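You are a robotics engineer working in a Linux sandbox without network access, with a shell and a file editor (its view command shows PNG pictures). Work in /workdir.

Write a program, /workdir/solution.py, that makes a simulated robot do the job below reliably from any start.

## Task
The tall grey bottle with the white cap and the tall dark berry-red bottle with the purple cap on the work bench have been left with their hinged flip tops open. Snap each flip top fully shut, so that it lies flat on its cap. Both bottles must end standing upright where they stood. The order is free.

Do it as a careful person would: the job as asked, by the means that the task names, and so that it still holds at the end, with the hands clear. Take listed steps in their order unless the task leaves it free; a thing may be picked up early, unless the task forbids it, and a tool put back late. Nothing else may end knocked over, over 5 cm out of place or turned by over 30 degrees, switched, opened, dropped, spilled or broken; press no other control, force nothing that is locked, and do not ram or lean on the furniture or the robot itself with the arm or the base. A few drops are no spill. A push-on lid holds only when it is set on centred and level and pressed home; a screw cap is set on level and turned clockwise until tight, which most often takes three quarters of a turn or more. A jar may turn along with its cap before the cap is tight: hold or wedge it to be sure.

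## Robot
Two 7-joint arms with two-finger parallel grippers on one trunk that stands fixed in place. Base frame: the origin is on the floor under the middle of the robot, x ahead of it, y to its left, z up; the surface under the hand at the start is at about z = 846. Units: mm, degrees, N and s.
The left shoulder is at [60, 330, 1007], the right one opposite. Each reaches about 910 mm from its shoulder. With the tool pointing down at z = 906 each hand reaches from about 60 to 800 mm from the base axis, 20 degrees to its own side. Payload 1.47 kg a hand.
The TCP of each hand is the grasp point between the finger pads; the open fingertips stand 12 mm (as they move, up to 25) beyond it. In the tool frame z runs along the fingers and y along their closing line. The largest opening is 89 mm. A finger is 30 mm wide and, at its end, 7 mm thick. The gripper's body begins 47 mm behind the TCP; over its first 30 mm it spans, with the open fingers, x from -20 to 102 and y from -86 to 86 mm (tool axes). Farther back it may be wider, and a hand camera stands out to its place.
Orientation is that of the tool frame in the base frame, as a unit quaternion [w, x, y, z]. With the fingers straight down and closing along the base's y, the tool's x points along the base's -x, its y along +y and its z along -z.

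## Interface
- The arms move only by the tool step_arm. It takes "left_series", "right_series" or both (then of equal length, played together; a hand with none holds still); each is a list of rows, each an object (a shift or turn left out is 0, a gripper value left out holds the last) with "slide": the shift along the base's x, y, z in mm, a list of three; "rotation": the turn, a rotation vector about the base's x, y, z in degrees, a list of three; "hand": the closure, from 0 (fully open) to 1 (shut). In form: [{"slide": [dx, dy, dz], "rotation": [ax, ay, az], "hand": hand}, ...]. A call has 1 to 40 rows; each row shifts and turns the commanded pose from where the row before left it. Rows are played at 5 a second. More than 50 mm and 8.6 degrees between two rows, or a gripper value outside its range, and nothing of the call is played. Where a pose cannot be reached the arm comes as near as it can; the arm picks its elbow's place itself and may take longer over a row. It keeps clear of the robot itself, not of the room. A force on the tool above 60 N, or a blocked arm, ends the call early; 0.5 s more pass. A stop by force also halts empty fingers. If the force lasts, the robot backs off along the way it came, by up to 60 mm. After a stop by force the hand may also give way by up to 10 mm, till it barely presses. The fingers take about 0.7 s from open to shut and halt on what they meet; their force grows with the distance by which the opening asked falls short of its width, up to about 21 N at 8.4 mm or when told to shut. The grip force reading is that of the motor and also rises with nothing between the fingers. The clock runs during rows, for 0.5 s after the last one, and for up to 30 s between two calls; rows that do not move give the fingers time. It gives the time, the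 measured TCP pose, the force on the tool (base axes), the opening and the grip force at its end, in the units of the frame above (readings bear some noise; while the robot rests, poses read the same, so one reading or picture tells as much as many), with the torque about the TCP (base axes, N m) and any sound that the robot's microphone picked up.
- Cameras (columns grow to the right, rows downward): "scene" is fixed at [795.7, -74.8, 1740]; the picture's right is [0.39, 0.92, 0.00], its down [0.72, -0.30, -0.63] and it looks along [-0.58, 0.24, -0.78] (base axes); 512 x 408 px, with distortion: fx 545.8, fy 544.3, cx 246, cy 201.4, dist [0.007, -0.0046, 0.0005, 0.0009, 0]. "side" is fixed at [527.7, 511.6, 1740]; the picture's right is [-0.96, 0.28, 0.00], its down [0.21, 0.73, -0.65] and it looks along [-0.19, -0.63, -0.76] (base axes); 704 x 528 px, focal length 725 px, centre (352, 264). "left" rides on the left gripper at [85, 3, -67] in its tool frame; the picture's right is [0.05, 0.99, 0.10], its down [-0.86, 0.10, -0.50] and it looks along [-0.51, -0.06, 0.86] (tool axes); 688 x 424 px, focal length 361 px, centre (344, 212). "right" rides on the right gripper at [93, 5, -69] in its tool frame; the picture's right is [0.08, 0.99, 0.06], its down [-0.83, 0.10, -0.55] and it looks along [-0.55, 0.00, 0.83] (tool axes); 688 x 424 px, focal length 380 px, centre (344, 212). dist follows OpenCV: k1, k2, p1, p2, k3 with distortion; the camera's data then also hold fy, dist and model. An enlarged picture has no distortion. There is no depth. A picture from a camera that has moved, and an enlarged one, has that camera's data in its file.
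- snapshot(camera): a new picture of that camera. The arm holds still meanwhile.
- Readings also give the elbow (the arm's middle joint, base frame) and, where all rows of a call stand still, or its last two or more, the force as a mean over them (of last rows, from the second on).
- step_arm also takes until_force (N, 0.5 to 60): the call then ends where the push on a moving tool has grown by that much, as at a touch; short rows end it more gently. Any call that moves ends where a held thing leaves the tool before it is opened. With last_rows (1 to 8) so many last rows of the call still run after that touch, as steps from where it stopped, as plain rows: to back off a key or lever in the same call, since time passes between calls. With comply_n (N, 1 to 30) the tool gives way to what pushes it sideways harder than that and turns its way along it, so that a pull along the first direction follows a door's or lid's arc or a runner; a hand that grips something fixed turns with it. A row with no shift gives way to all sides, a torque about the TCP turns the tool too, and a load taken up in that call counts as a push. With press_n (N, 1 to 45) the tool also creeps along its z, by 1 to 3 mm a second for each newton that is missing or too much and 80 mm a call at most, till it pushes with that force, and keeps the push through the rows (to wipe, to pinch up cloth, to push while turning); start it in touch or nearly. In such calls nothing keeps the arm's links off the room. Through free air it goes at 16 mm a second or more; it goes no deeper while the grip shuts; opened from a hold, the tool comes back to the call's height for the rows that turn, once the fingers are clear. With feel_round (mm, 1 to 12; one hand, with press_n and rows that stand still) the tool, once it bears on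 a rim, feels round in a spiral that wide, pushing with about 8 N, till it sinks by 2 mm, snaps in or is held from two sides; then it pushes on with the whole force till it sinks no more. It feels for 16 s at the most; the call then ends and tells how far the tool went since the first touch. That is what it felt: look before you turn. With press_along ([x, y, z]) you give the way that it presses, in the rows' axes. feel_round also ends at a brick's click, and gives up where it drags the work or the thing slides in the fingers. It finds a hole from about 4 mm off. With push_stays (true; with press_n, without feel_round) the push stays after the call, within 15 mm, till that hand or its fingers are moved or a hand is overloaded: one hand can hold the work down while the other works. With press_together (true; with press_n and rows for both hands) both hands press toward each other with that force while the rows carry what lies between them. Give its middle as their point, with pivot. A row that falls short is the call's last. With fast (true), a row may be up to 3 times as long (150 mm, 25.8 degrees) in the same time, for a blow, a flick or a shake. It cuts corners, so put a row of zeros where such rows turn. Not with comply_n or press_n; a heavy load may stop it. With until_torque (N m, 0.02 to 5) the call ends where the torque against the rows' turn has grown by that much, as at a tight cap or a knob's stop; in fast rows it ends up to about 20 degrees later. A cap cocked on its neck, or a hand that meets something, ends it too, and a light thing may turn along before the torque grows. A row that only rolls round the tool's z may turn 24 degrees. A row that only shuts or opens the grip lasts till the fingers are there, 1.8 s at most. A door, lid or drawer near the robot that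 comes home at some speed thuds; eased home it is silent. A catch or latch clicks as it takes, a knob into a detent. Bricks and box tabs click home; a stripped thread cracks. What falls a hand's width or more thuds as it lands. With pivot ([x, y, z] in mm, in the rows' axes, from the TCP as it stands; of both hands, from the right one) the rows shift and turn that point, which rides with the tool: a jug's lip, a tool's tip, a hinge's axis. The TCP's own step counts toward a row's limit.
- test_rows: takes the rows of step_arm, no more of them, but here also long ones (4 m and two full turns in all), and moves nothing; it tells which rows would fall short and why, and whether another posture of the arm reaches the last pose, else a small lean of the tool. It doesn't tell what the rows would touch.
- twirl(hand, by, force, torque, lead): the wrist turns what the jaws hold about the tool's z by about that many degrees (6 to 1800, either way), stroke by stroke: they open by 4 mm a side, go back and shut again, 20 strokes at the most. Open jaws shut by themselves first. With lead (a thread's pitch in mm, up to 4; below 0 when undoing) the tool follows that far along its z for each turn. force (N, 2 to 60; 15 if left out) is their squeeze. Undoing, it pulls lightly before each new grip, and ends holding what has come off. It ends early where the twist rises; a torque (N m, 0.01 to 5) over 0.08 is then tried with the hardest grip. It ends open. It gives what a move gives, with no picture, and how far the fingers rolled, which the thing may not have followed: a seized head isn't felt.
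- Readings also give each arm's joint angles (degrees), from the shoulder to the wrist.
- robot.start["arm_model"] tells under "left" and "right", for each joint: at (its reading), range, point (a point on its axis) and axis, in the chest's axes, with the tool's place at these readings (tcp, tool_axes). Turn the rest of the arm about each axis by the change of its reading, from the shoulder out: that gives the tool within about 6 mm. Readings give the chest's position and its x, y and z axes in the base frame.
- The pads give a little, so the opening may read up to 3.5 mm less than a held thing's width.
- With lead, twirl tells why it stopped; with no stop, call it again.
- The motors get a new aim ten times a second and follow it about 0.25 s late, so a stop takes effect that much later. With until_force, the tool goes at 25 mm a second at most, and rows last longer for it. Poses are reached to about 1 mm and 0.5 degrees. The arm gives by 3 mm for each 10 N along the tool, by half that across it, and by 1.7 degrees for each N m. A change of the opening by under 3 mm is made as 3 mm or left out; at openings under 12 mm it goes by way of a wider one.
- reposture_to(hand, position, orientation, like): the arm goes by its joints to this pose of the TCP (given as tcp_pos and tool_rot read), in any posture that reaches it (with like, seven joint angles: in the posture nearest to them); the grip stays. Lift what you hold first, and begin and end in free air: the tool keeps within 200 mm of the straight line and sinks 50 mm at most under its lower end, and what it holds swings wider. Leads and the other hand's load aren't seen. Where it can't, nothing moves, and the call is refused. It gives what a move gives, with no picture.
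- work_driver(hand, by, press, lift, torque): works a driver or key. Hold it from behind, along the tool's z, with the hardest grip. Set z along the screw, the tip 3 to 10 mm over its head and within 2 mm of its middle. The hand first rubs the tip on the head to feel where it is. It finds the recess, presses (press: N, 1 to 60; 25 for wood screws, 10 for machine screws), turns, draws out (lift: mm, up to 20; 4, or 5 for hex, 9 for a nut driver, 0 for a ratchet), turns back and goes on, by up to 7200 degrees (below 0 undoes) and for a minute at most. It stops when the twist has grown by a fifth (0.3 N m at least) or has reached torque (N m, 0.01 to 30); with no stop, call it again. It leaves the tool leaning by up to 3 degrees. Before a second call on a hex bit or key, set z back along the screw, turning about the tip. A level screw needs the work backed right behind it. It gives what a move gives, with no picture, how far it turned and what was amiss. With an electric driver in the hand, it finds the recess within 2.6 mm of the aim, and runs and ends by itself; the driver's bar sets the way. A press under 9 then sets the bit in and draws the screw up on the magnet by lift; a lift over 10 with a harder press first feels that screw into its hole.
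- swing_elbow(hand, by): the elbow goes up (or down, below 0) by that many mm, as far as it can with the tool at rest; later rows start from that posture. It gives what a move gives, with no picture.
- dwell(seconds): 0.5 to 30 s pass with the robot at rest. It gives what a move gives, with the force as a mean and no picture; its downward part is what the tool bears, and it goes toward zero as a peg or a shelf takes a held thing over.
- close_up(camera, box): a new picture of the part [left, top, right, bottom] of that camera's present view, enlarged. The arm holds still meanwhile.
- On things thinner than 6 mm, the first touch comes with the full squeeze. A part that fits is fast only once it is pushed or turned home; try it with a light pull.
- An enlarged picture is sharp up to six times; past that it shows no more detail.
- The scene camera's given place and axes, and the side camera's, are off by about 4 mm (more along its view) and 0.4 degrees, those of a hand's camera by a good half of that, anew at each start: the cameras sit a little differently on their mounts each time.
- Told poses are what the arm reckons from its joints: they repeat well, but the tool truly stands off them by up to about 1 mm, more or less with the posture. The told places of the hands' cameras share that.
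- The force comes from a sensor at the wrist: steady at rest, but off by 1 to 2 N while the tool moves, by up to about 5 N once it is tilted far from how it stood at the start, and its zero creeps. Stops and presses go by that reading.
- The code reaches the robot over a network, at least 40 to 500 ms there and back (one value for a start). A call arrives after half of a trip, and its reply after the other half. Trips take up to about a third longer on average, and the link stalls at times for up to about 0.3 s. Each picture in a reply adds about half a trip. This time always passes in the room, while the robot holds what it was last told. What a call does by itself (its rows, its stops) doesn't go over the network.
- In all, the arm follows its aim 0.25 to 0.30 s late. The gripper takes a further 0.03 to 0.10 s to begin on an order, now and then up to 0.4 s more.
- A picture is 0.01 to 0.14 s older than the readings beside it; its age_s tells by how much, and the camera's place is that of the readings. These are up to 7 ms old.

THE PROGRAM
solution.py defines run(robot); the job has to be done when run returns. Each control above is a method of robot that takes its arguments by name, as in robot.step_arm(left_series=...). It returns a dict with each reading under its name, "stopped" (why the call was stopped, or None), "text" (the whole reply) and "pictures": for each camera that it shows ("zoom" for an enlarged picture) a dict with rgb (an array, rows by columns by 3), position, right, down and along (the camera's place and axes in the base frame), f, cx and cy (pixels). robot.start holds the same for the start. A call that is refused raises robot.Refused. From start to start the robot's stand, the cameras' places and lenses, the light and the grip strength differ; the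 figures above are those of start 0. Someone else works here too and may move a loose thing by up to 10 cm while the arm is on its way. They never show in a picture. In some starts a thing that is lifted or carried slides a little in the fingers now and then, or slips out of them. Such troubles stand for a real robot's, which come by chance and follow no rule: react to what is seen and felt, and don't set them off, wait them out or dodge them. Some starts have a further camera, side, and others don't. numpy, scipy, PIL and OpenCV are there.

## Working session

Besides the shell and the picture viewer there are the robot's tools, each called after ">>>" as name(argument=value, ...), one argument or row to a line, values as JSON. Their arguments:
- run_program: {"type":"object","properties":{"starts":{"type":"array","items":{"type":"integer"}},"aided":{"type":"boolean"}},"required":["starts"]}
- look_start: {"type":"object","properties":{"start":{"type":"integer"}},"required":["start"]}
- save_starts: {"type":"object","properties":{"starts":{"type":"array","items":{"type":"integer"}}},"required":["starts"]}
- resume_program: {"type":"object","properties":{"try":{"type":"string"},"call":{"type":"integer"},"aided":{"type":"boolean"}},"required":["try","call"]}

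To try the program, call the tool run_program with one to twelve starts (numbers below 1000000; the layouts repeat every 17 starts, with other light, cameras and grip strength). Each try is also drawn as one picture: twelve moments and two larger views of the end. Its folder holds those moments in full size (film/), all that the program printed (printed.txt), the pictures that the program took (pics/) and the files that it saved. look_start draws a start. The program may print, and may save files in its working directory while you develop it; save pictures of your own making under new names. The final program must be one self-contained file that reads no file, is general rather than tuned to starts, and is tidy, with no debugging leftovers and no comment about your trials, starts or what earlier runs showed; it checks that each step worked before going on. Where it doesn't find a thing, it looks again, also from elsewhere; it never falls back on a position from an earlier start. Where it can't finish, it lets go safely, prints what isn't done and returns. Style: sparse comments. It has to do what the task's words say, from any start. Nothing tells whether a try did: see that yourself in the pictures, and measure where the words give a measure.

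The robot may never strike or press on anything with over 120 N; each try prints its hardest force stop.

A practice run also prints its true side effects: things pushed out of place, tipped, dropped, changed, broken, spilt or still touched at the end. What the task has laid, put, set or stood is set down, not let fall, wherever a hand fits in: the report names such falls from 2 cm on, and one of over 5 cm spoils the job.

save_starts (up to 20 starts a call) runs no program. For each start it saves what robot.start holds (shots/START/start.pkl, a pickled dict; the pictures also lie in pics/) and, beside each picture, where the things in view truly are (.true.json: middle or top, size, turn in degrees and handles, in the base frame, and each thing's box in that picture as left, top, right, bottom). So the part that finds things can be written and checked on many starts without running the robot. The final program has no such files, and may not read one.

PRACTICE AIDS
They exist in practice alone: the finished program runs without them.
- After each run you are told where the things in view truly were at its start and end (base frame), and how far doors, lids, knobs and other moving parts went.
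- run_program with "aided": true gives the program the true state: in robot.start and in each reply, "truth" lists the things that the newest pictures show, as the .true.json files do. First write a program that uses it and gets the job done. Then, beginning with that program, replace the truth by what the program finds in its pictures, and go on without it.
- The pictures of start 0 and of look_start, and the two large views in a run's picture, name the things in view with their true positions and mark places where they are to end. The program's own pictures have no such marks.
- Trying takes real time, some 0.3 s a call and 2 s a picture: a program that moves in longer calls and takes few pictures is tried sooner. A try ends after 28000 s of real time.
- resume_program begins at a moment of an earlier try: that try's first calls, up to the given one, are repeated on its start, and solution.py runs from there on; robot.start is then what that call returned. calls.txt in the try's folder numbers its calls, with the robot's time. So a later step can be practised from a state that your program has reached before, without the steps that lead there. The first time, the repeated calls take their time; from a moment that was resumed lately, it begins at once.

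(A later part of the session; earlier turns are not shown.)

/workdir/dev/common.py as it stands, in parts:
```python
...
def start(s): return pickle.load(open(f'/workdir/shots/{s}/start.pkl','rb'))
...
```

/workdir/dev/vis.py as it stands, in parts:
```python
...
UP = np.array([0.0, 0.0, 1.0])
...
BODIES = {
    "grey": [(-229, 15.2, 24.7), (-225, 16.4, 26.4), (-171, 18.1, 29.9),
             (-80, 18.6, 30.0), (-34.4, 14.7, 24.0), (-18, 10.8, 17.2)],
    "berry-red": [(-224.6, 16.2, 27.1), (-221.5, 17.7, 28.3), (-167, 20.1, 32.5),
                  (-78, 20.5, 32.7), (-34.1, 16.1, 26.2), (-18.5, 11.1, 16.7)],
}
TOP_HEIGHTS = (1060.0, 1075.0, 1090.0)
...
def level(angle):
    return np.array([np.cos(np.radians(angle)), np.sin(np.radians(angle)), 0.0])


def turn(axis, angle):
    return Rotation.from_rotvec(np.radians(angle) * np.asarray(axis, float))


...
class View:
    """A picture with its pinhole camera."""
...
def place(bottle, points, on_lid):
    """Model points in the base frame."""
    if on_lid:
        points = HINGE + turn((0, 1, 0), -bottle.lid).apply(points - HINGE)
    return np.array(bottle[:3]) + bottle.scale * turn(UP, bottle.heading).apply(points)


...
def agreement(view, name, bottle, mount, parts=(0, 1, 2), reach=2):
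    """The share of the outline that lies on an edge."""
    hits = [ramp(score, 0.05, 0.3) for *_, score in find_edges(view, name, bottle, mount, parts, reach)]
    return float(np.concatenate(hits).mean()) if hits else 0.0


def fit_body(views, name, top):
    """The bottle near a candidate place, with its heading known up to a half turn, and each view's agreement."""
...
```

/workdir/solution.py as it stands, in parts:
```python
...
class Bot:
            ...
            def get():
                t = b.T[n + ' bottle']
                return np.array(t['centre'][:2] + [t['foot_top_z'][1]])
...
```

```bash
cd /workdir/dev; cat > ctl.py <<'E'


SIDES = {"left": 1, "right": -1}
SHOULDER = np.array([60.0, 330.0, 1007.0])
WRIST_BACK, WRIST_ASIDE, WRIST_REACH = 247.0, 76.0, 640.0
FINGERS_DOWN = Rotation.from_quat([0, 1, 0, 0])
TIP_LENGTH, TIP_HALF_THICKNESS = 25.0, 6.0
OPEN, SHUT = 0.0, 1.0
MAX_PRESS = 56.0
FLAT = 3.5
ATTEMPTS = 6

# Survey poses: TCP x, y to the hand's own side, z, and lean.
SURVEYS = [(400, 150, 1290, 15), (370, 260, 1270, 20), (430, 120, 1260, 30), (350, 200, 1300, 0)]
# Close views: yaw off the line from the shoulder, TCP behind and over the cap, and lean.
CLOSE_VIEWS = [(50, 70, 90, 45), (90, 70, 65, 20), (135, 40, 65, 5)]
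# The fingertips' way over the lid, ahead of and over the cap's middle. It follows the
# arc of the lid's top edge: a level push would tip the bottle sooner than turn the hinge.
ROLL_PATH = [(-36, 33.0), (-9, 27.4), (-4, 26.0), (0, 24.2), (3, 22.0), (6, 18.5)]
ROLL_LEAN = 15.0
PRESS_AHEAD, RESTING_HEIGHT, FLAT_HEIGHT = 18.0, 12.5, 9.0


class Setback(Exception):
    """A step did not work; the bottle has to be looked at again."""


def lean_towards(heading, angle):
    return angle * np.cross(level(heading), UP)


def make_pose(position, yaw, lean):
    """A pose is the TCP, a yaw that counts whole turns, and a level rotation vector."""
    return np.array([*position, yaw, *lean[:2]], float)


def attitude(pose):
    return turn((*pose[4:], 0), 1) * turn(UP, pose[3]) * FINGERS_DOWN


class Arm:
    def __init__(self, robot, hand):
        self.robot, self.hand, self.side = robot, hand, SIDES[hand]
        self.shoulder = SHOULDER * (1, self.side, 1)
        self.reading = robot.start
        self.aim = self.measured()
        self.clicks = 0

    @property
    def force(self):
        return np.array(self.reading[f"{self.hand}_force"], float)

    def bearing(self, point):
        return np.degrees(np.arctan2(point[1] - self.shoulder[1], point[0] - self.shoulder[0]))

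    def measured(self):
        position = self.reading[f"{self.hand}_tcp_pos"]
        tool = Rotation.from_quat(np.roll(self.reading[f"{self.hand}_tool_rot"], -1))
        along = tool.apply(UP)
        lean = lean_towards(np.degrees(np.arctan2(along[1], along[0])), np.degrees(np.arctan2(np.hypot(*along[:2]), -along[2])))
        yaw = (turn(lean, -1) * tool * FINGERS_DOWN.inv()).as_rotvec(degrees=True)[2]
        wound = self.bearing(position) + self.side * (self.reading[f"{self.hand}_joint angles"][6] + 180)
        return make_pose(position, yaw + 360 * round((wound - yaw) / 360), lean)

    def reaches(self, pose):
        along = attitude(pose).apply(UP)
        span = pose[:3] - WRIST_BACK * along - self.shoulder
        return np.hypot(span @ along, np.linalg.norm(np.cross(span, along)) - WRIST_ASIDE) < WRIST_REACH

    def rows(self, poses, speed):
        rows, last = [], self.aim
        for pose in poses:
            change = pose - last
            count = int(max(np.linalg.norm(change[:3]) * 5 / speed, (abs(change[3]) + np.hypot(*change[4:])) / 8)) + 1
            for here in np.linspace(last, pose, count + 1)[1:]:
                rotation = (attitude(here) * attitude(last).inv()).as_rotvec(degrees=True)
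                rows.append({"slide": (here - last)[:3].tolist(), "rotation": rotation.tolist()})
                last = here
        return rows

    def move(self, *poses, speed=180.0, grip=None, **options):
        """Goes through the poses at speed mm/s; false if it was stopped or fell short."""
        rows = self.rows(poses, speed)
        if grip is not None:
            rows[0]["hand"] = grip
        for first in range(0, len(rows), 40):
            self.reading = self.robot.step_arm(**{f"{self.hand}_series": rows[first:first + 40]}, **options)
            self.clicks += "click" in str(self.reading.get("heard"))
            if self.reading["stopped"] or f"{self.hand} hand out of reach" in self.reading["text"]:
                self.aim = self.measured()
                return False
        self.aim = poses[-1]
        return True

    def rise_to(self, height, speed=60.0):
        """Lifts the hand, drawing it in where the arm is too short to go straight up."""
        pose = self.aim.copy()
        if pose[2] < height:
            pose[2] = height
            while not self.reaches(pose):
                pose[:3] -= 5 * level(self.bearing(pose))
            self.move(pose, speed=speed)

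    def park(self):
        self.move(make_pose((320, self.side * 340, 1240), self.side * 30, np.zeros(3)), grip=OPEN)

    def look(self):
        return View(self.robot.snapshot(camera=self.hand)["pictures"][self.hand])


class Touch:
    """How one arm's shut fingertips meet one lid."""

    def __init__(self, arm, bottle, skew, roll):
        self.arm, self.bottle = arm, bottle
        self.heading = bottle.heading + skew
        bearing = arm.bearing(bottle)
        self.yaw = bearing + arm.side * ((arm.side * (self.heading - bearing) - 15) % 180 + 15)
        self.roll = lean_towards(self.yaw + 90, roll)
        self.tip = np.array([0, -np.sign(roll) * TIP_HALF_THICKNESS, TIP_LENGTH])

    def pose(self, ahead, over, lean=0.0):
        pose = make_pose(place(self.bottle, np.array([ahead, 0.0, over]), False), self.yaw,
                         self.roll + lean_towards(self.heading, lean))
        pose[:3] -= attitude(pose).apply(self.tip)
        return pose

    def hover(self):
        return self.pose(ROLL_PATH[0][0], 48, ROLL_LEAN)

    def poised(self):
        return self.pose(8, 26)

    @classmethod
    def plan(cls, arm, bottle):
        """The most upright tool that reaches; a far bottle takes a sideways lean."""
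        for roll in range(0, 31, 5):
            for skew in (0, 15, -15, 30, -30, 45, -45):
                for way in (1, -1):
                    touch = cls(arm, bottle, skew, way * roll)
                    if all(map(arm.reaches, (touch.hover(), touch.poised(), touch.pose(PRESS_AHEAD, 20)))):
                        return touch
        raise Setback("it stands out of reach")


def locate(robot, arms, name):
    """Finds the bottle on the bench, from one survey pose after another."""
    for x, y, z, lean in SURVEYS:
        for arm in arms:
            position = (x, arm.side * y, z)
            yaw = arm.bearing(position) + arm.side * 20
            arm.move(make_pose(position, yaw, lean_towards(-arm.side * 15, lean)), grip=OPEN)
        near = [arm.look() for arm in arms]
        far = [View(robot.snapshot(camera=camera)["pictures"][camera])
               for camera in ("scene", "side") if camera in robot.start["pictures"]]
        fits = [fit_body(near, name, top) for top, _ in candidates(near + far, name)]
        bottle, shares = max(fits, key=lambda fit: sum(fit[1]))
        if max(shares) > 0.7 and abs(bottle.z - np.mean(TOP_HEIGHTS)) < 35:
            return bottle
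    raise Setback("it was not found standing on the bench")


def inspect(arm, name, rough, swing):
    """Measures the bottle and its lid from three sides."""
    views = []
    bearing = arm.bearing(rough)
    for off, behind, over, lean in CLOSE_VIEWS:
        yaw = bearing + arm.side * (off + swing)
        pose = make_pose(rough[:3] - behind * level(yaw) + over * UP, yaw, lean_towards(yaw, lean))
        while not arm.reaches(pose):
            pose += make_pose(-4 * level(bearing), 0, lean_towards(bearing, 1))
        arm.move(pose, grip=OPEN)
        views.append(arm.look())
    bottle, mount = fit_lid(views, name, rough)
    if min(agreement(view, name, bottle, mount) for view in views) < 0.5:
        raise Setback("the close views disagree")
    return bottle, mount


def approach(touch, name, mount):
    """Hovers behind the lid and makes sure that the bottle is still there."""
    arm = touch.arm
    above = touch.hover()
    above[2] = max(above[2], arm.aim[2] + 15)
    if not arm.move(touch.hover(), speed=100) or not arm.move(arm.aim, grip=SHUT):
        raise Setback("the hand did not get over the lid")
    if agreement(arm.look(), name, touch.bottle, mount, reach=3) < 0.45:
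        raise Setback("it is no longer where it was measured")


def roll_down(touch):
    """Swings the lid down until it rests on its catch."""
    arm = touch.arm
    path = [touch.pose(ahead, over, ROLL_LEAN) for ahead, over in ROLL_PATH]
    lifted = touch.pose(ROLL_PATH[-1][0], 26, ROLL_LEAN)
    if not (arm.move(path[0], speed=25, until_force=8) and arm.move(*path, speed=6, until_force=12)
            and arm.move(lifted, touch.poised(), speed=10)):
        raise Setback("the lid did not swing freely")
    free = arm.move(touch.pose(PRESS_AHEAD - 2, RESTING_HEIGHT), touch.pose(PRESS_AHEAD, FLAT_HEIGHT - 9), speed=5, until_force=4)
    if free or not arm.reading["stopped"]:
        raise Setback("the lid was not felt")


def press_home(touch):
    """Presses on the lid's front, harder step by step, until it clicks."""
    arm = touch.arm
    contact = touch.pose(PRESS_AHEAD, RESTING_HEIGHT)
    contact[2] = arm.measured()[2]
    down = make_pose(-UP, 0, np.zeros(3))
    arm.move(arm.aim - 4 * down, contact - 4 * down, speed=10)
    clicks, zero = arm.clicks, arm.force
    depth = 3.0
    while arm.move(contact + depth * down, speed=10) and arm.clicks == clicks:
        push = arm.force - zero
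        room = MAX_PRESS - np.linalg.norm(arm.force)
        if room < 1.5 or contact[2] - arm.measured()[2] > 6 or np.hypot(*push[:2]) > 10:
            break
        stiffness = max(push[2] / depth, 1.3)
        depth += min(6.0, room) / stiffness
    arm.move(contact - 5 * down, speed=20)
    return arm.clicks > clicks


def shut_flip_top(robot, arms, name):
    """Returns None once the lid is seen lying flat, or else what stood in the way."""
    bottle, trouble = None, None
    for attempt in range(ATTEMPTS + 1):
        try:
            bottle = bottle or locate(robot, arms, name)
            arms.sort(key=lambda arm: np.linalg.norm(arm.shoulder - bottle[:3]))
            arm, idle = arms
            idle.park()
            bottle, mount = inspect(arm, name, bottle, (0, 10, -10)[attempt % 3])
            if bottle.lid < FLAT:
                return None
            trouble = f"its lid is still open by {bottle.lid:.0f} degrees"
            if attempt < ATTEMPTS:
                touch = Touch.plan(arm, bottle)
                try:
                    approach(touch, name, mount)
                    roll_down(touch)
                    press_home(touch)
                finally:
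                    arm.rise_to(bottle.z + 70)
        except (Setback, robot.Refused) as setback:
            bottle, trouble = None, str(setback)
    return trouble


def run(robot):
    arms = [Arm(robot, hand) for hand in SIDES]
    for name in BODIES:
        trouble = shut_flip_top(robot, arms, name)
        print(f"Not done: the {name} bottle: {trouble}." if trouble else f"The {name} bottle's flip top is shut.")
    for arm in arms:
        arm.park()
E
cat > dbg.py <<'E'


# ---- development logging ----
import pickle as _pk, time as _tm
_out = open('out.txt', 'w'); _log = []
def _P(*a): print(*a, file=_out, flush=True)
np.set_printoptions(suppress=True, precision=1, linewidth=200)
_vi = View.__init__
def _vinit(s, p): _vi(s, p); s.pic = p
View.__init__ = _vinit
_fl = fit_lid
def fit_lid(views, name, rough):
    b, m = _fl(views, name, rough)
    _P(' fit', name[:4], np.array(b), m[:3], [round(agreement(v, name, b, m), 2) for v in views], [round(agreement(v, name, b, m, (2,)), 2) for v in views])
    _log.append(('fit', name, [v.pic for v in views], tuple(rough), tuple(b), m)); return b, m
_cd = candidates
def candidates(views, name, *a):
    _log.append(('survey', name, [v.pic for v in views])); return _cd(views, name, *a)
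_lo = locate
def locate(*a):
    b = _lo(*a); _P('locate', a[2], np.array(b)); return b
_ap = approach
def approach(touch, name, mount):
    lk = touch.arm.look
    def look():
        v = lk(); _P(' hover %s yaw %.0f skew %.0f' % (touch.arm.hand, touch.yaw, touch.heading - touch.bottle.heading), touch.roll, round(agreement(v, name, touch.bottle, mount, reach=3), 2))
        _log.append(('hover', name, [v.pic], None, tuple(touch.bottle), mount)); return v
    touch.arm.look = look
    try: return _ap(touch, name, mount)
    finally: del touch.arm.look
_ph = press_home; _trace = []
def press_home(touch, *a):
    z = touch.arm.measured()[2] - touch.pose(PRESS_AHEAD, RESTING_HEIGHT)[2]; _trace.clear(); c = touch.arm.clicks
    try: return _ph(touch, *a)
    finally:
        F = np.array([t[0] for t in _trace])
        _P(' press touch dz %.1f' % z, 'Fmax %.0f side %.1f' % (F[:, 2].max(), np.hypot(*F[:, :2].T).max()), 'click at', [(i - len(_trace), round(float(t[0][2]))) for i, t in enumerate(_trace) if t[1]])
_mv = Arm.move
def _move(s, *a, **k):
    ok = _mv(s, *a, **k); _trace.append((s.force, s.reading.get('heard')))
    if s.reading.get('heard') not in (None, 'click'): _P('  HEARD', s.reading['heard'])
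    if not ok and k.get('until_force') != 4: _P('  SHORT', s.hand, a[-1], (s.reading['stopped'] or '')[:70], [v for q, v in s.reading.items() if 'reach' in q])
    return ok
Arm.move = _move
def _sb(s, m): Exception.__init__(s, m); _P('  SETBACK', m)
Setback.__init__ = _sb
_run = run
def run(robot):
    try: _run(robot)
    finally: _pk.dump(_log, open('log2.pkl', 'wb'))
E
cat vis.py ctl.py dbg.py > ../solution.py; python3 -c "import ast;ast.parse(open('../solution.py').read())"
```

```text
(no output)
```

>>> run_program(
  starts=[0,1,3,12],
)

```text
start 0: the program ran to its end; ended at 131 s after 75 calls; force stops 0; side effects: none; picture: runs/008_start0/film.png
truly, at the start (base frame, mm): shampoo flip top middle [458.0, 206.0, 1092.0], turned to 70.1 degrees (shut 0.0, open 150.0); conditioner flip top middle [510.0, -55.0, 1087.0], turned to 75.3 degrees (shut 0.0, open 150.0); conditioner bottle middle [517.0, -41.0, 959.0], turned 155.0 degrees; shampoo bottle middle [469.0, 197.0, 961.0], turned 49.0 degrees
truly, at the end (base frame, mm): shampoo flip top middle [469.0, 197.0, 1081.0], turned to -0.0 degrees (shut 0.0, open 150.0); conditioner flip top middle [517.0, -41.0, 1076.0], turned to -0.0 degrees (shut 0.0, open 150.0); shampoo bottle middle [469.0, 197.0, 961.0], turned 49.0 degrees
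truly, parts that move: shampoo flip top turns from 0 (shut) to 150 (open) degrees: 70.1 at the start, -0 to 70.1 on the way, -0 at the end; conditioner flip top turns from 0 (shut) to 150 (open) degrees: 75.3 at the start, 0 to 75.3 on the way, -0 at the end; face steamer switch turns from -12 (shut) to 12 (open) degrees: -12 at the start, -12 to -12 on the way, -12 at the end; nail lamp start button slides from 0 (shut) to 2 (open) mm: -0 at the start, -0 to -0 on the way, -0 at the end; wax warmer dial turns from 0 (shut) to 180 (open) degrees: 0 at the start, 0 to 0 on the way, 0 at the end; roller set switch turns from -12 (shut) to 12 (open) degrees: -12 at the start, -12 to -12 on the way, -12 at the end; roller set lid turns from 0 (shut) to 105 (open) degrees: -0 at the start, -0 to -0 on the way, -0 at the end
The grey bottle's flip top is shut.
The berry-red bottle's flip top is shut.

start 1: the program ran to its end; ended at 155 s after 73 calls; force stops 0; side effects: none; picture: runs/008_start1/film.png
truly, at the start (base frame, mm): shampoo flip top middle [514.0, 146.0, 1089.0], turned to 69.6 degrees (shut 0.0, open 150.0); conditioner flip top middle [531.0, -60.0, 1084.0], turned to 70.9 degrees (shut 0.0, open 150.0); conditioner bottle middle [539.0, -72.0, 956.0], turned 37.0 degrees; shampoo bottle middle [527.0, 150.0, 959.0], turned 108.0 degrees
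truly, at the end (base frame, mm): shampoo flip top middle [528.0, 150.0, 1079.0], turned to -0.0 degrees (shut 0.0, open 150.0); conditioner flip top middle [539.0, -71.0, 1074.0], turned to -0.0 degrees (shut 0.0, open 150.0); shampoo bottle middle [528.0, 150.0, 959.0], turned 108.0 degrees
truly, parts that move: shampoo flip top turns from 0 (shut) to 150 (open) degrees: 69.6 at the start, -0 to 69.6 on the way, -0 at the end; conditioner flip top turns from 0 (shut) to 150 (open) degrees: 70.9 at the start, -0 to 70.9 on the way, -0 at the end; face steamer switch turns from -12 (shut) to 12 (open) degrees: -12 at the start, -12 to -12 on the way, -12 at the end; nail lamp start button slides from 0 (shut) to 2 (open) mm: -0 at the start, -0 to -0 on the way, -0 at the end; wax warmer dial turns from 0 (shut) to 180 (open) degrees: 0 at the start, 0 to 0 on the way, 0 at the end; roller set switch turns from -12 (shut) to 12 (open) degrees: -12 at the start, -12 to -12 on the way, -12 at the end; roller set lid turns from 0 (shut) to 105 (open) degrees: -0 at the start, -0 to -0 on the way, -0 at the end
The grey bottle's flip top is shut.
The berry-red bottle's flip top is shut.

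start 3: the program ran to its end; ended at 142 s after 74 calls; force stops 0; side effects: none; picture: runs/008_start3/film.png
truly, at the start (base frame, mm): shampoo flip top middle [575.0, 74.0, 1103.0], turned to 65.0 degrees (shut 0.0, open 150.0); conditioner flip top middle [566.0, -157.0, 1098.0], turned to 55.2 degrees (shut 0.0, open 150.0); conditioner bottle middle [575.0, -160.0, 970.0], turned 71.0 degrees
truly, at the end (base frame, mm): shampoo flip top middle [583.0, 85.0, 1093.0], turned to -0.0 degrees (shut 0.0, open 150.0); conditioner flip top middle [575.0, -160.0, 1088.0], turned to -0.0 degrees (shut 0.0, open 150.0); conditioner bottle middle [575.0, -160.0, 970.0], turned 71.0 degrees
truly, parts that move: shampoo flip top turns from 0 (shut) to 150 (open) degrees: 65 at the start, -0 to 65 on the way, -0 at the end; conditioner flip top turns from 0 (shut) to 150 (open) degrees: 55.2 at the start, -0 to 55.2 on the way, -0 at the end; face steamer switch turns from -12 (shut) to 12 (open) degrees: -12 at the start, -12 to -12 on the way, -12 at the end; nail lamp start button slides from 0 (shut) to 2 (open) mm: -0 at the start, -0 to -0 on the way, -0 at the end; wax warmer dial turns from 0 (shut) to 180 (open) degrees: 0 at the start, 0 to 0 on the way, 0 at the end; roller set switch turns from -12 (shut) to 12 (open) degrees: -12 at the start, -12 to -12 on the way, -12 at the end; roller set lid turns from 0 (shut) to 105 (open) degrees: -0 at the start, -0 to -0 on the way, -0 at the end
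The grey bottle's flip top is shut.
The berry-red bottle's flip top is shut.

start 12: the program ran to its end; ended at 129 s after 72 calls; force stops 0; side effects: none; picture: runs/008_start12/film.png
truly, at the start (base frame, mm): shampoo flip top middle [544.0, 159.0, 1099.0], turned to 61.1 degrees (shut 0.0, open 150.0); conditioner flip top middle [570.0, -79.0, 1094.0], turned to 65.0 degrees (shut 0.0, open 150.0); shampoo bottle middle [553.0, 165.0, 968.0], turned 123.0 degrees; conditioner bottle middle [576.0, -68.0, 966.0], turned 152.0 degrees
truly, at the end (base frame, mm): shampoo flip top middle [554.0, 165.0, 1089.0], turned to 0.0 degrees (shut 0.0, open 150.0); conditioner flip top middle [576.0, -68.0, 1084.0], turned to -0.0 degrees (shut 0.0, open 150.0); shampoo bottle middle [553.0, 165.0, 969.0], turned 123.0 degrees
truly, parts that move: shampoo flip top turns from 0 (shut) to 150 (open) degrees: 61.1 at the start, 0 to 61.1 on the way, 0 at the end; conditioner flip top turns from 0 (shut) to 150 (open) degrees: 65 at the start, -0 to 65 on the way, -0 at the end; face steamer switch turns from -12 (shut) to 12 (open) degrees: -12 at the start, -12 to -12 on the way, -12 at the end; nail lamp start button slides from 0 (shut) to 2 (open) mm: -0 at the start, -0 to -0 on the way, -0 at the end; wax warmer dial turns from 0 (shut) to 180 (open) degrees: 0 at the start, 0 to 0 on the way, 0 at the end; roller set switch turns from -12 (shut) to 12 (open) degrees: -12 at the start, -12 to -12 on the way, -12 at the end
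The grey bottle's flip top is shut.
The berry-red bottle's flip top is shut.
```

```bash
cd /workdir; tail -n 40 runs/008*/out.txt
```

```text
==> runs/008_start0/out.txt <==
locate grey [ 465.4  198.6 1078.8  -43.     0.     1. ]
 fit grey [ 468.3  197.  1075.8  -41.4   70.3    1. ] [-1.1  0.3  1.1] [0.93, 0.86, 0.67] [0.96, 0.97, 0.81]
 hover left yaw 139 skew 0 [-0.  0.  0.] 0.69
 press touch dz -0.2 Fmax 26 side 1.1 click at [(-2, 26)]
 fit grey [ 468.   197.2 1076.7  -41.2   -0.3    1. ] [-0.9  1.2  1.4] [0.96, 0.87, 0.73] [0.94, 1.0, 0.83]
locate berry-red [ 514.3  -40.6 1071.7   63.5    0.     1. ]
 fit berr [ 517.8  -41.7 1070.5   64.2   75.8    1. ] [ 0.4 -1.2  4.8] [0.94, 0.96, 0.94] [0.91, 0.94, 0.95]
 hover right yaw -116 skew 0 [-0. -0.  0.] 0.6
 press touch dz 0.3 Fmax 29 side 1.4 click at [(-2, 29)]
 fit berr [ 517.2  -42.1 1071.7  244.8    0.6    1. ] [-0.2 -0.4  2.8] [0.97, 0.92, 0.71] [0.97, 0.75, 0.06]

==> runs/008_start1/out.txt <==
locate grey [ 522.8  149.  1076.8   18.8    0.     1. ]
 fit grey [ 527.6  149.9 1074.1   17.3   69.4    1. ] [0.5 0.  0.8] [0.97, 0.92, 0.85] [0.91, 0.93, 0.94]
 hover left yaw 17 skew 0 [ 0.  0. -0.] 0.92
 press touch dz -1.3 Fmax 18 side 0.8 click at [(-2, 18)]
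 fit grey [ 528.   150.2 1074.   197.5   -0.8    1. ] [0.4 0.1 2.1] [0.95, 0.87, 0.68] [1.0, 0.92, 0.75]
locate berry-red [ 534.5  -70.2 1071.6  -55.1    0.     1. ]
 fit berr [ 539.5  -71.6 1067.5  -53.2   71.2    1. ] [-1.7 -0.7  1. ] [0.96, 0.99, 0.69] [0.93, 1.0, 0.13]
 hover right yaw -53 skew 0 [ 0. -0.  0.] 0.93
 press touch dz 1.0 Fmax 22 side 2.6 click at [(-2, 22)]
 fit berr [ 540.1  -71.4 1067.9  -53.2    0.     1. ] [-1.3 -0.6 -0.5] [0.98, 0.96, 0.74] [1.0, 1.0, 0.21]

==> runs/008_start12/out.txt <==
locate grey [ 550.3  164.4 1086.2   36.1    0.     1. ]
 fit grey [ 553.6  164.5 1083.4   32.    61.     1. ] [-1.3 -0.1 -1.5] [0.97, 0.93, 0.73] [0.93, 0.93, 0.42]
 hover left yaw 32 skew 0 [ 0.  0. -0.] 0.91
 press touch dz -0.3 Fmax 8 side 1.3 click at [(-2, 8)]
 fit grey [ 553.2  164.7 1084.2   32.3   -0.2    1. ] [-0.7  0.5 -2.7] [1.0, 0.95, 0.74] [1.0, 0.98, 0.61]
locate berry-red [ 576.9  -67.8 1076.7   60.8    0.     1. ]
 fit berr [ 576.   -68.  1077.9   61.3   65.2    1. ] [-0.9 -1.3  5.5] [0.96, 0.95, 0.94] [0.93, 0.96, 1.0]
 hover right yaw -119 skew 0 [-0. -0.  0.] 0.52
 press touch dz 0.4 Fmax 29 side 3.3 click at [(-2, 29)]
 fit berr [ 575.4  -68.2 1079.4   61.1   -0.1    1. ] [-1.   0.   4.4] [0.98, 0.96, 0.89] [0.98, 1.0, 0.94]

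==> runs/008_start3/out.txt <==
locate grey [ 579.6   83.  1091.8   64.8    0.     1. ]
 fit grey [ 581.5   83.5 1089.5   55.5   65.8    1. ] [-0.2  0.7 -1.5] [0.98, 0.97, 0.9] [0.95, 1.0, 0.98]
 hover left yaw 56 skew 0 [ 0.  0. -0.] 0.89
 press touch dz -2.5 Fmax 17 side 1.7 click at [(-2, 17)]
 fit grey [ 581.6   84.  1088.5   56.3    0.5    1. ] [-0.3  0.3 -1.6] [0.99, 0.98, 0.87] [1.0, 1.0, 0.96]
locate berry-red [ 574.  -162.1 1082.1  -18.     0.     1. ]
 fit berr [ 573.6 -160.4 1085.3  -19.    55.3    1. ] [-0.1  0.9  3.7] [0.8, 0.98, 0.79] [0.42, 0.99, 0.34]
 hover right yaw -19 skew 0 [ 0. -0.  0.] 0.92
 press touch dz -2.8 Fmax 22 side 1.5 click at [(-2, 22)]
 fit berr [ 573.8 -160.  1083.8  -18.8    0.     1. ] [ 0.3 -0.1  5.4] [0.99, 0.94, 0.77] [0.98, 0.93, 0.2]
```

```bash
cd /workdir/dev; wc -l *.py; cat vis.py
```

```text
   65 base.py
   48 calib.py
   61 calib2.py
   22 common.py
  256 ctl.py
   50 dbg.py
   17 ev.py
   13 t1.py
   14 t2.py
  221 vis.py
  767 total
from collections import namedtuple

import cv2
import numpy as np
from scipy.ndimage import gaussian_filter1d, maximum_filter, uniform_filter1d
from scipy.spatial.transform import Rotation

UP = np.array([0.0, 0.0, 1.0])

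# Solids are stacks of ovals: (height over the cap's top, half depth, half width).
CAP = [(-18.6, 14.2, 17.8), (-0.8, 14.2, 17.8), (0.0, 13.4, 16.9)]
LID = [(1.3, 14.0, 17.6), (8.8, 14.0, 17.6), (9.7, 13.1, 16.7)]
HINGE = np.array([-14.5, 0.0, 0.8])
BODIES = {
    "grey": [(-229, 15.2, 24.7), (-225, 16.4, 26.4), (-171, 18.1, 29.9),
             (-80, 18.6, 30.0), (-34.4, 14.7, 24.0), (-18, 10.8, 17.2)],
    "berry-red": [(-224.6, 16.2, 27.1), (-221.5, 17.7, 28.3), (-167, 20.1, 32.5),
                  (-78, 20.5, 32.7), (-34.1, 16.1, 26.2), (-18.5, 11.1, 16.7)],
}
TOP_HEIGHTS = (1060.0, 1075.0, 1090.0)

# heading: the way from the hinge to the lid's tab; lid: how far it is open.
Bottle = namedtuple("Bottle", "x y z heading lid scale")


def level(angle):
    return np.array([np.cos(np.radians(angle)), np.sin(np.radians(angle)), 0.0])


def turn(axis, angle):
    return Rotation.from_rotvec(np.radians(angle) * np.asarray(axis, float))


def ramp(value, zero, one):
    return np.clip((value - zero) / (one - zero), 0.0, 1.0)


def sample(image, pixels):
    grid = np.asarray(pixels, np.float32)
    return cv2.remap(image, grid, None, cv2.INTER_LINEAR, borderMode=cv2.BORDER_REPLICATE)


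class View:
    """A picture with its pinhole camera."""

    def __init__(self, picture):
        self.position = np.array(picture["position"], float)
        self.axes = np.array([picture[k] for k in ("right", "down", "along")], float)
        self.f = picture["f"]
        self.centre = np.array([picture["cx"], picture["cy"]])
        rgb = picture["rgb"]
        if picture.get("dist") is not None:
            ideal = np.array([[self.f, 0, self.centre[0]], [0, self.f, self.centre[1]], [0, 0, 1]])
            real = ideal.copy()
            real[1, 1] = picture.get("fy", self.f)
            rgb = cv2.undistort(rgb, real, np.array(picture["dist"], float), None, ideal)
        self.rgb = cv2.GaussianBlur(rgb.astype(np.float32) / 255, (0, 0), 0.7)
        self.lab = cv2.cvtColor(self.rgb, cv2.COLOR_RGB2Lab)

    def project(self, points, mount=np.zeros(6)):
        local = (points - self.position) @ self.axes.T - mount[:3]
        local = local + np.cross(local, np.radians(mount[3:]))
        return self.centre + self.f * local[..., :2] / np.maximum(local[..., 2:], 1.0)

    def shows(self, pixels, margin=3):
        return np.all((pixels > margin) & (pixels < np.array(self.rgb.shape[1::-1]) - margin), axis=-1)

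    def likeness(self, name):
        r, g, b = np.moveaxis(np.log(cv2.GaussianBlur(self.rgb, (0, 0), 1.0) + 0.03), -1, 0)
        if name == "berry-red":
            body = ramp(r - g, 0.5, 0.9) * ramp(b - g, 0.0, 0.25) * ramp(r - b, 0.1, 0.35)
            return body, ramp(b - g, 0.2, 0.4) * ramp(b - r, -0.05, 0.1)
        neutral = ramp(np.abs(b - (r + g) / 2), 0.25, 0.12) * ramp(np.abs(r - g), 0.3, 0.18)
        light = g - np.percentile(g, 98)
        slope = np.hypot(*np.gradient(g))
        body = neutral * ramp(light, -1.6, -1.2) * ramp(light, -0.05, -0.2) * ramp(slope, 0.06, 0.02)
        return body, neutral * ramp(light, -0.6, -0.25)


def candidates(views, name, count=3):
    """Places where an upright column has the bottle's colours in all views, best first."""
    xs, ys = np.arange(340.0, 760.0, 6.0), np.arange(-420.0, 420.0, 6.0)
    tops = np.stack(np.meshgrid(xs, ys, TOP_HEIGHTS, indexing="ij"), -1)
    shape, tops = tops.shape[:3], tops.reshape(-1, 1, 3)
    column = tops + np.outer(np.linspace(-210, -45, 9), UP)
    score = np.zeros(len(tops))
    for view in views:
        body, cap = view.likeness(name)
        across = np.cross(tops - view.position, UP)
        across *= 42 / (np.linalg.norm(across, axis=-1, keepdims=True) + 1e-6)

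        def seen(image, points):
            pixels = view.project(points)
            return sample(image, pixels) * view.shows(pixels)

        beside = (seen(body, column + across) + seen(body, column - across)) / 2
        inside = np.mean([seen(body, column + k * across) for k in (-0.25, 0.0, 0.25)], axis=0)
        match = np.mean(inside * (1 - beside), axis=1)
        score += match * (1 + 0.5 * seen(cap, tops - 10 * UP)[:, 0])
    peaks = np.flatnonzero(score == maximum_filter(score.reshape(shape), 11).ravel())
    peaks = peaks[np.argsort(-score[peaks])][:count]
    return [(tops[k, 0], score[k]) for k in peaks]


def place(bottle, points, on_lid):
    """Model points in the base frame."""
    if on_lid:
        points = HINGE + turn((0, 1, 0), -bottle.lid).apply(points - HINGE)
    return np.array(bottle[:3]) + bottle.scale * turn(UP, bottle.heading).apply(points)


def solid(rings, roundness=1.0):
    t = np.linspace(0, 2 * np.pi, 40, endpoint=False)
    x, y = (np.sign(c) * np.abs(c) ** roundness for c in (np.cos(t), np.sin(t)))
    return np.vstack([np.c_[depth * x, width * y, np.full_like(t, z)] for z, depth, width in rings])


MODELS = {name: (solid(body, 0.8), solid(CAP), solid(LID)) for name, body in BODIES.items()}


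def outline(view, name, bottle, mount, parts):
    """For each part (0 body, 1 cap, 2 lid): model points on its free outline and their normals in the picture."""
    hulls = []
    for part, points in enumerate(MODELS[name]):
        pixels = view.project(place(bottle, points, part == 2), mount)
        order = cv2.convexHull(pixels.astype(np.float32), returnPoints=False)[:, 0]
        order = np.append(order, order[0])
        sides = np.diff(pixels[order], axis=0)
        lengths = np.linalg.norm(sides, axis=1) + 1e-9
        hulls.append((points[order], pixels[order], lengths, sides[:, ::-1] * (1, -1) / lengths[:, None]))
    for part in parts:
        points, pixels, lengths, normals = hulls[part]
        run = np.append(0, np.cumsum(lengths))
        at = np.interp(np.linspace(0, run[-1], (70, 40, 40)[part], endpoint=False), run, np.arange(len(run)))
        k, rest = at.astype(int), (at % 1)[:, None]
        spots = pixels[k] + rest * (pixels[k + 1] - pixels[k])
        free = view.shows(spots)
        for other in {1, 2} - {part}:
            _, corners, _, outward = hulls[other]
            free &= np.max(spots @ outward.T - np.sum(corners[:-1] * outward, axis=1), axis=1) > 2
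        if free.any():
            yield part, (points[k] + rest * (points[k + 1] - points[k]))[free], spots[free], normals[k][free]


def find_edges(view, name, bottle, mount, parts, reach):
    """Seeks, within reach pixels across the outline, where each part's own colour ends."""
    steps = np.arange(-reach - 6, reach + 6.1, 0.5)
    for part, points, spots, normals in outline(view, name, bottle, mount, parts):
        heights = np.linspace(-85, -45, 9) if part == 0 else np.linspace(-24, -6, 9)
        axis = view.project(place(bottle, np.outer(heights, UP), False), mount)
        colour = np.median(sample(view.lab, axis[None])[0], axis=0)
        profile = sample(view.lab, spots[:, None] + steps[:, None] * normals[:, None])
        spread = np.array([30.0, 1, 1]) * (1, *[6 + 0.35 * np.hypot(*colour[1:])] * 2)
        own = np.exp(-0.5 * np.sum(((profile - colour) / spread) ** 2, axis=-1))
        own = np.roll(uniform_filter1d(own, 7, axis=1), 7, axis=1)
        edge = np.linalg.norm(gaussian_filter1d(profile, 1.2, axis=1, order=1), axis=-1) * 2
        edge = edge / (edge + 4)
        peak = edge == maximum_filter(edge, (1, 5))
        score = (peak * edge * own * np.exp(-0.5 * (steps / reach) ** 2))[:, 12:-12]
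        best = score.argmax(axis=1)
        rows = np.arange(len(best))
        a, b, c = (edge[rows, best + 12 + d] for d in (-1, 0, 1))
        offset = steps[best + 12] + 0.5 * np.clip((c - a) / (4 * b - 2 * a - 2 * c + 1e-9), -0.5, 0.5)
        yield part, points, spots + offset[:, None] * normals, normals, offset, score[rows, best]


def refine(views, name, bottle, reaches, parts=(0, 1, 2), mount=np.zeros(6), free_mount=False):
    """Draws the model's outline onto the edges. mount is the error of the camera on its bracket."""
    state = np.concatenate([bottle, mount])
    slack = np.array([100, 100, 100, 100, 100, 0.01] + [1.5, 1.5, 2.5, 0.15, 0.15, 0.15])
    count = 12 if free_mount else 6
    for reach in reaches:
        found = [(view, *edges) for view in views
                 for edges in find_edges(view, name, Bottle(*state[:6]), state[6:], parts, reach)]
        if not found:
            break

        def misfit(s):
            return np.concatenate([np.sum((view.project(place(Bottle(*s[:6]), points, part == 2), s[6:]) - goal) * normals, axis=1)
                                   for view, part, points, goal, normals, _, _ in found])

        error = misfit(state)
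        slope = np.stack([(misfit(state + 1e-3 * e) - error) / 1e-3 for e in np.eye(12)[:count]], axis=1)
        trust = np.concatenate([f[-1] for f in found])
        pull = np.concatenate([np.zeros(5), [1 - state[5]], -state[6:]])[:count] / slack[:count] ** 2
        step = np.zeros(count)
        for tolerance in (reach, reach / 2, reach / 4, reach / 4):
            weighted = slope.T * trust / (1 + ((error + slope @ step) / tolerance) ** 2) ** 2
            step = np.linalg.solve(weighted @ slope + np.diag(slack[:count] ** -2.0), pull - weighted @ error)
        state[:count] += step
    return Bottle(*state[:6]), state[6:]


def agreement(view, name, bottle, mount, parts=(0, 1, 2), reach=2):
    """The share of the outline that lies on an edge."""
    hits = [ramp(score, 0.05, 0.3) for *_, score in find_edges(view, name, bottle, mount, parts, reach)]
    return float(np.concatenate(hits).mean()) if hits else 0.0


def fit_body(views, name, top):
    """The bottle near a candidate place, with its heading known up to a half turn, and each view's agreement."""
    fits = []
    for heading in (-60, 0, 60):
        bottle, mount = refine(views, name, Bottle(*top, heading, 0, 1), (10, 8, 6), parts=(0,))
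        bottle, mount = refine(views, name, bottle, (8, 5, 4), parts=(0, 1))
        fits.append((bottle, [agreement(view, name, bottle, mount, (0, 1), 4) for view in views]))
    return max(fits, key=lambda fit: sum(fit[1]))


def fit_lid(views, name, rough):
    """The whole bottle, from close views by one camera."""
    bottle, mount = refine(views, name, rough._replace(lid=0), (16, 12, 8, 6), parts=(0,))
    bottle, mount = refine(views, name, bottle, (8, 6, 4), parts=(0, 1), free_mount=True)

    def support(bottle, mount, reach=2):
        return sum(agreement(view, name, bottle, mount, (2,), reach) for view in views)

    guesses = [bottle._replace(heading=bottle.heading + flip, lid=lid) for flip in (0, 180) for lid in range(0, 130, 10)]
    guesses.sort(key=lambda guess: -support(guess, mount, 4))
    fits = [refine(views, name, guess, (6, 4, 3, 3), mount=mount, free_mount=True) for guess in guesses[:4]]
    return max(fits, key=lambda fit: support(*fit))
```

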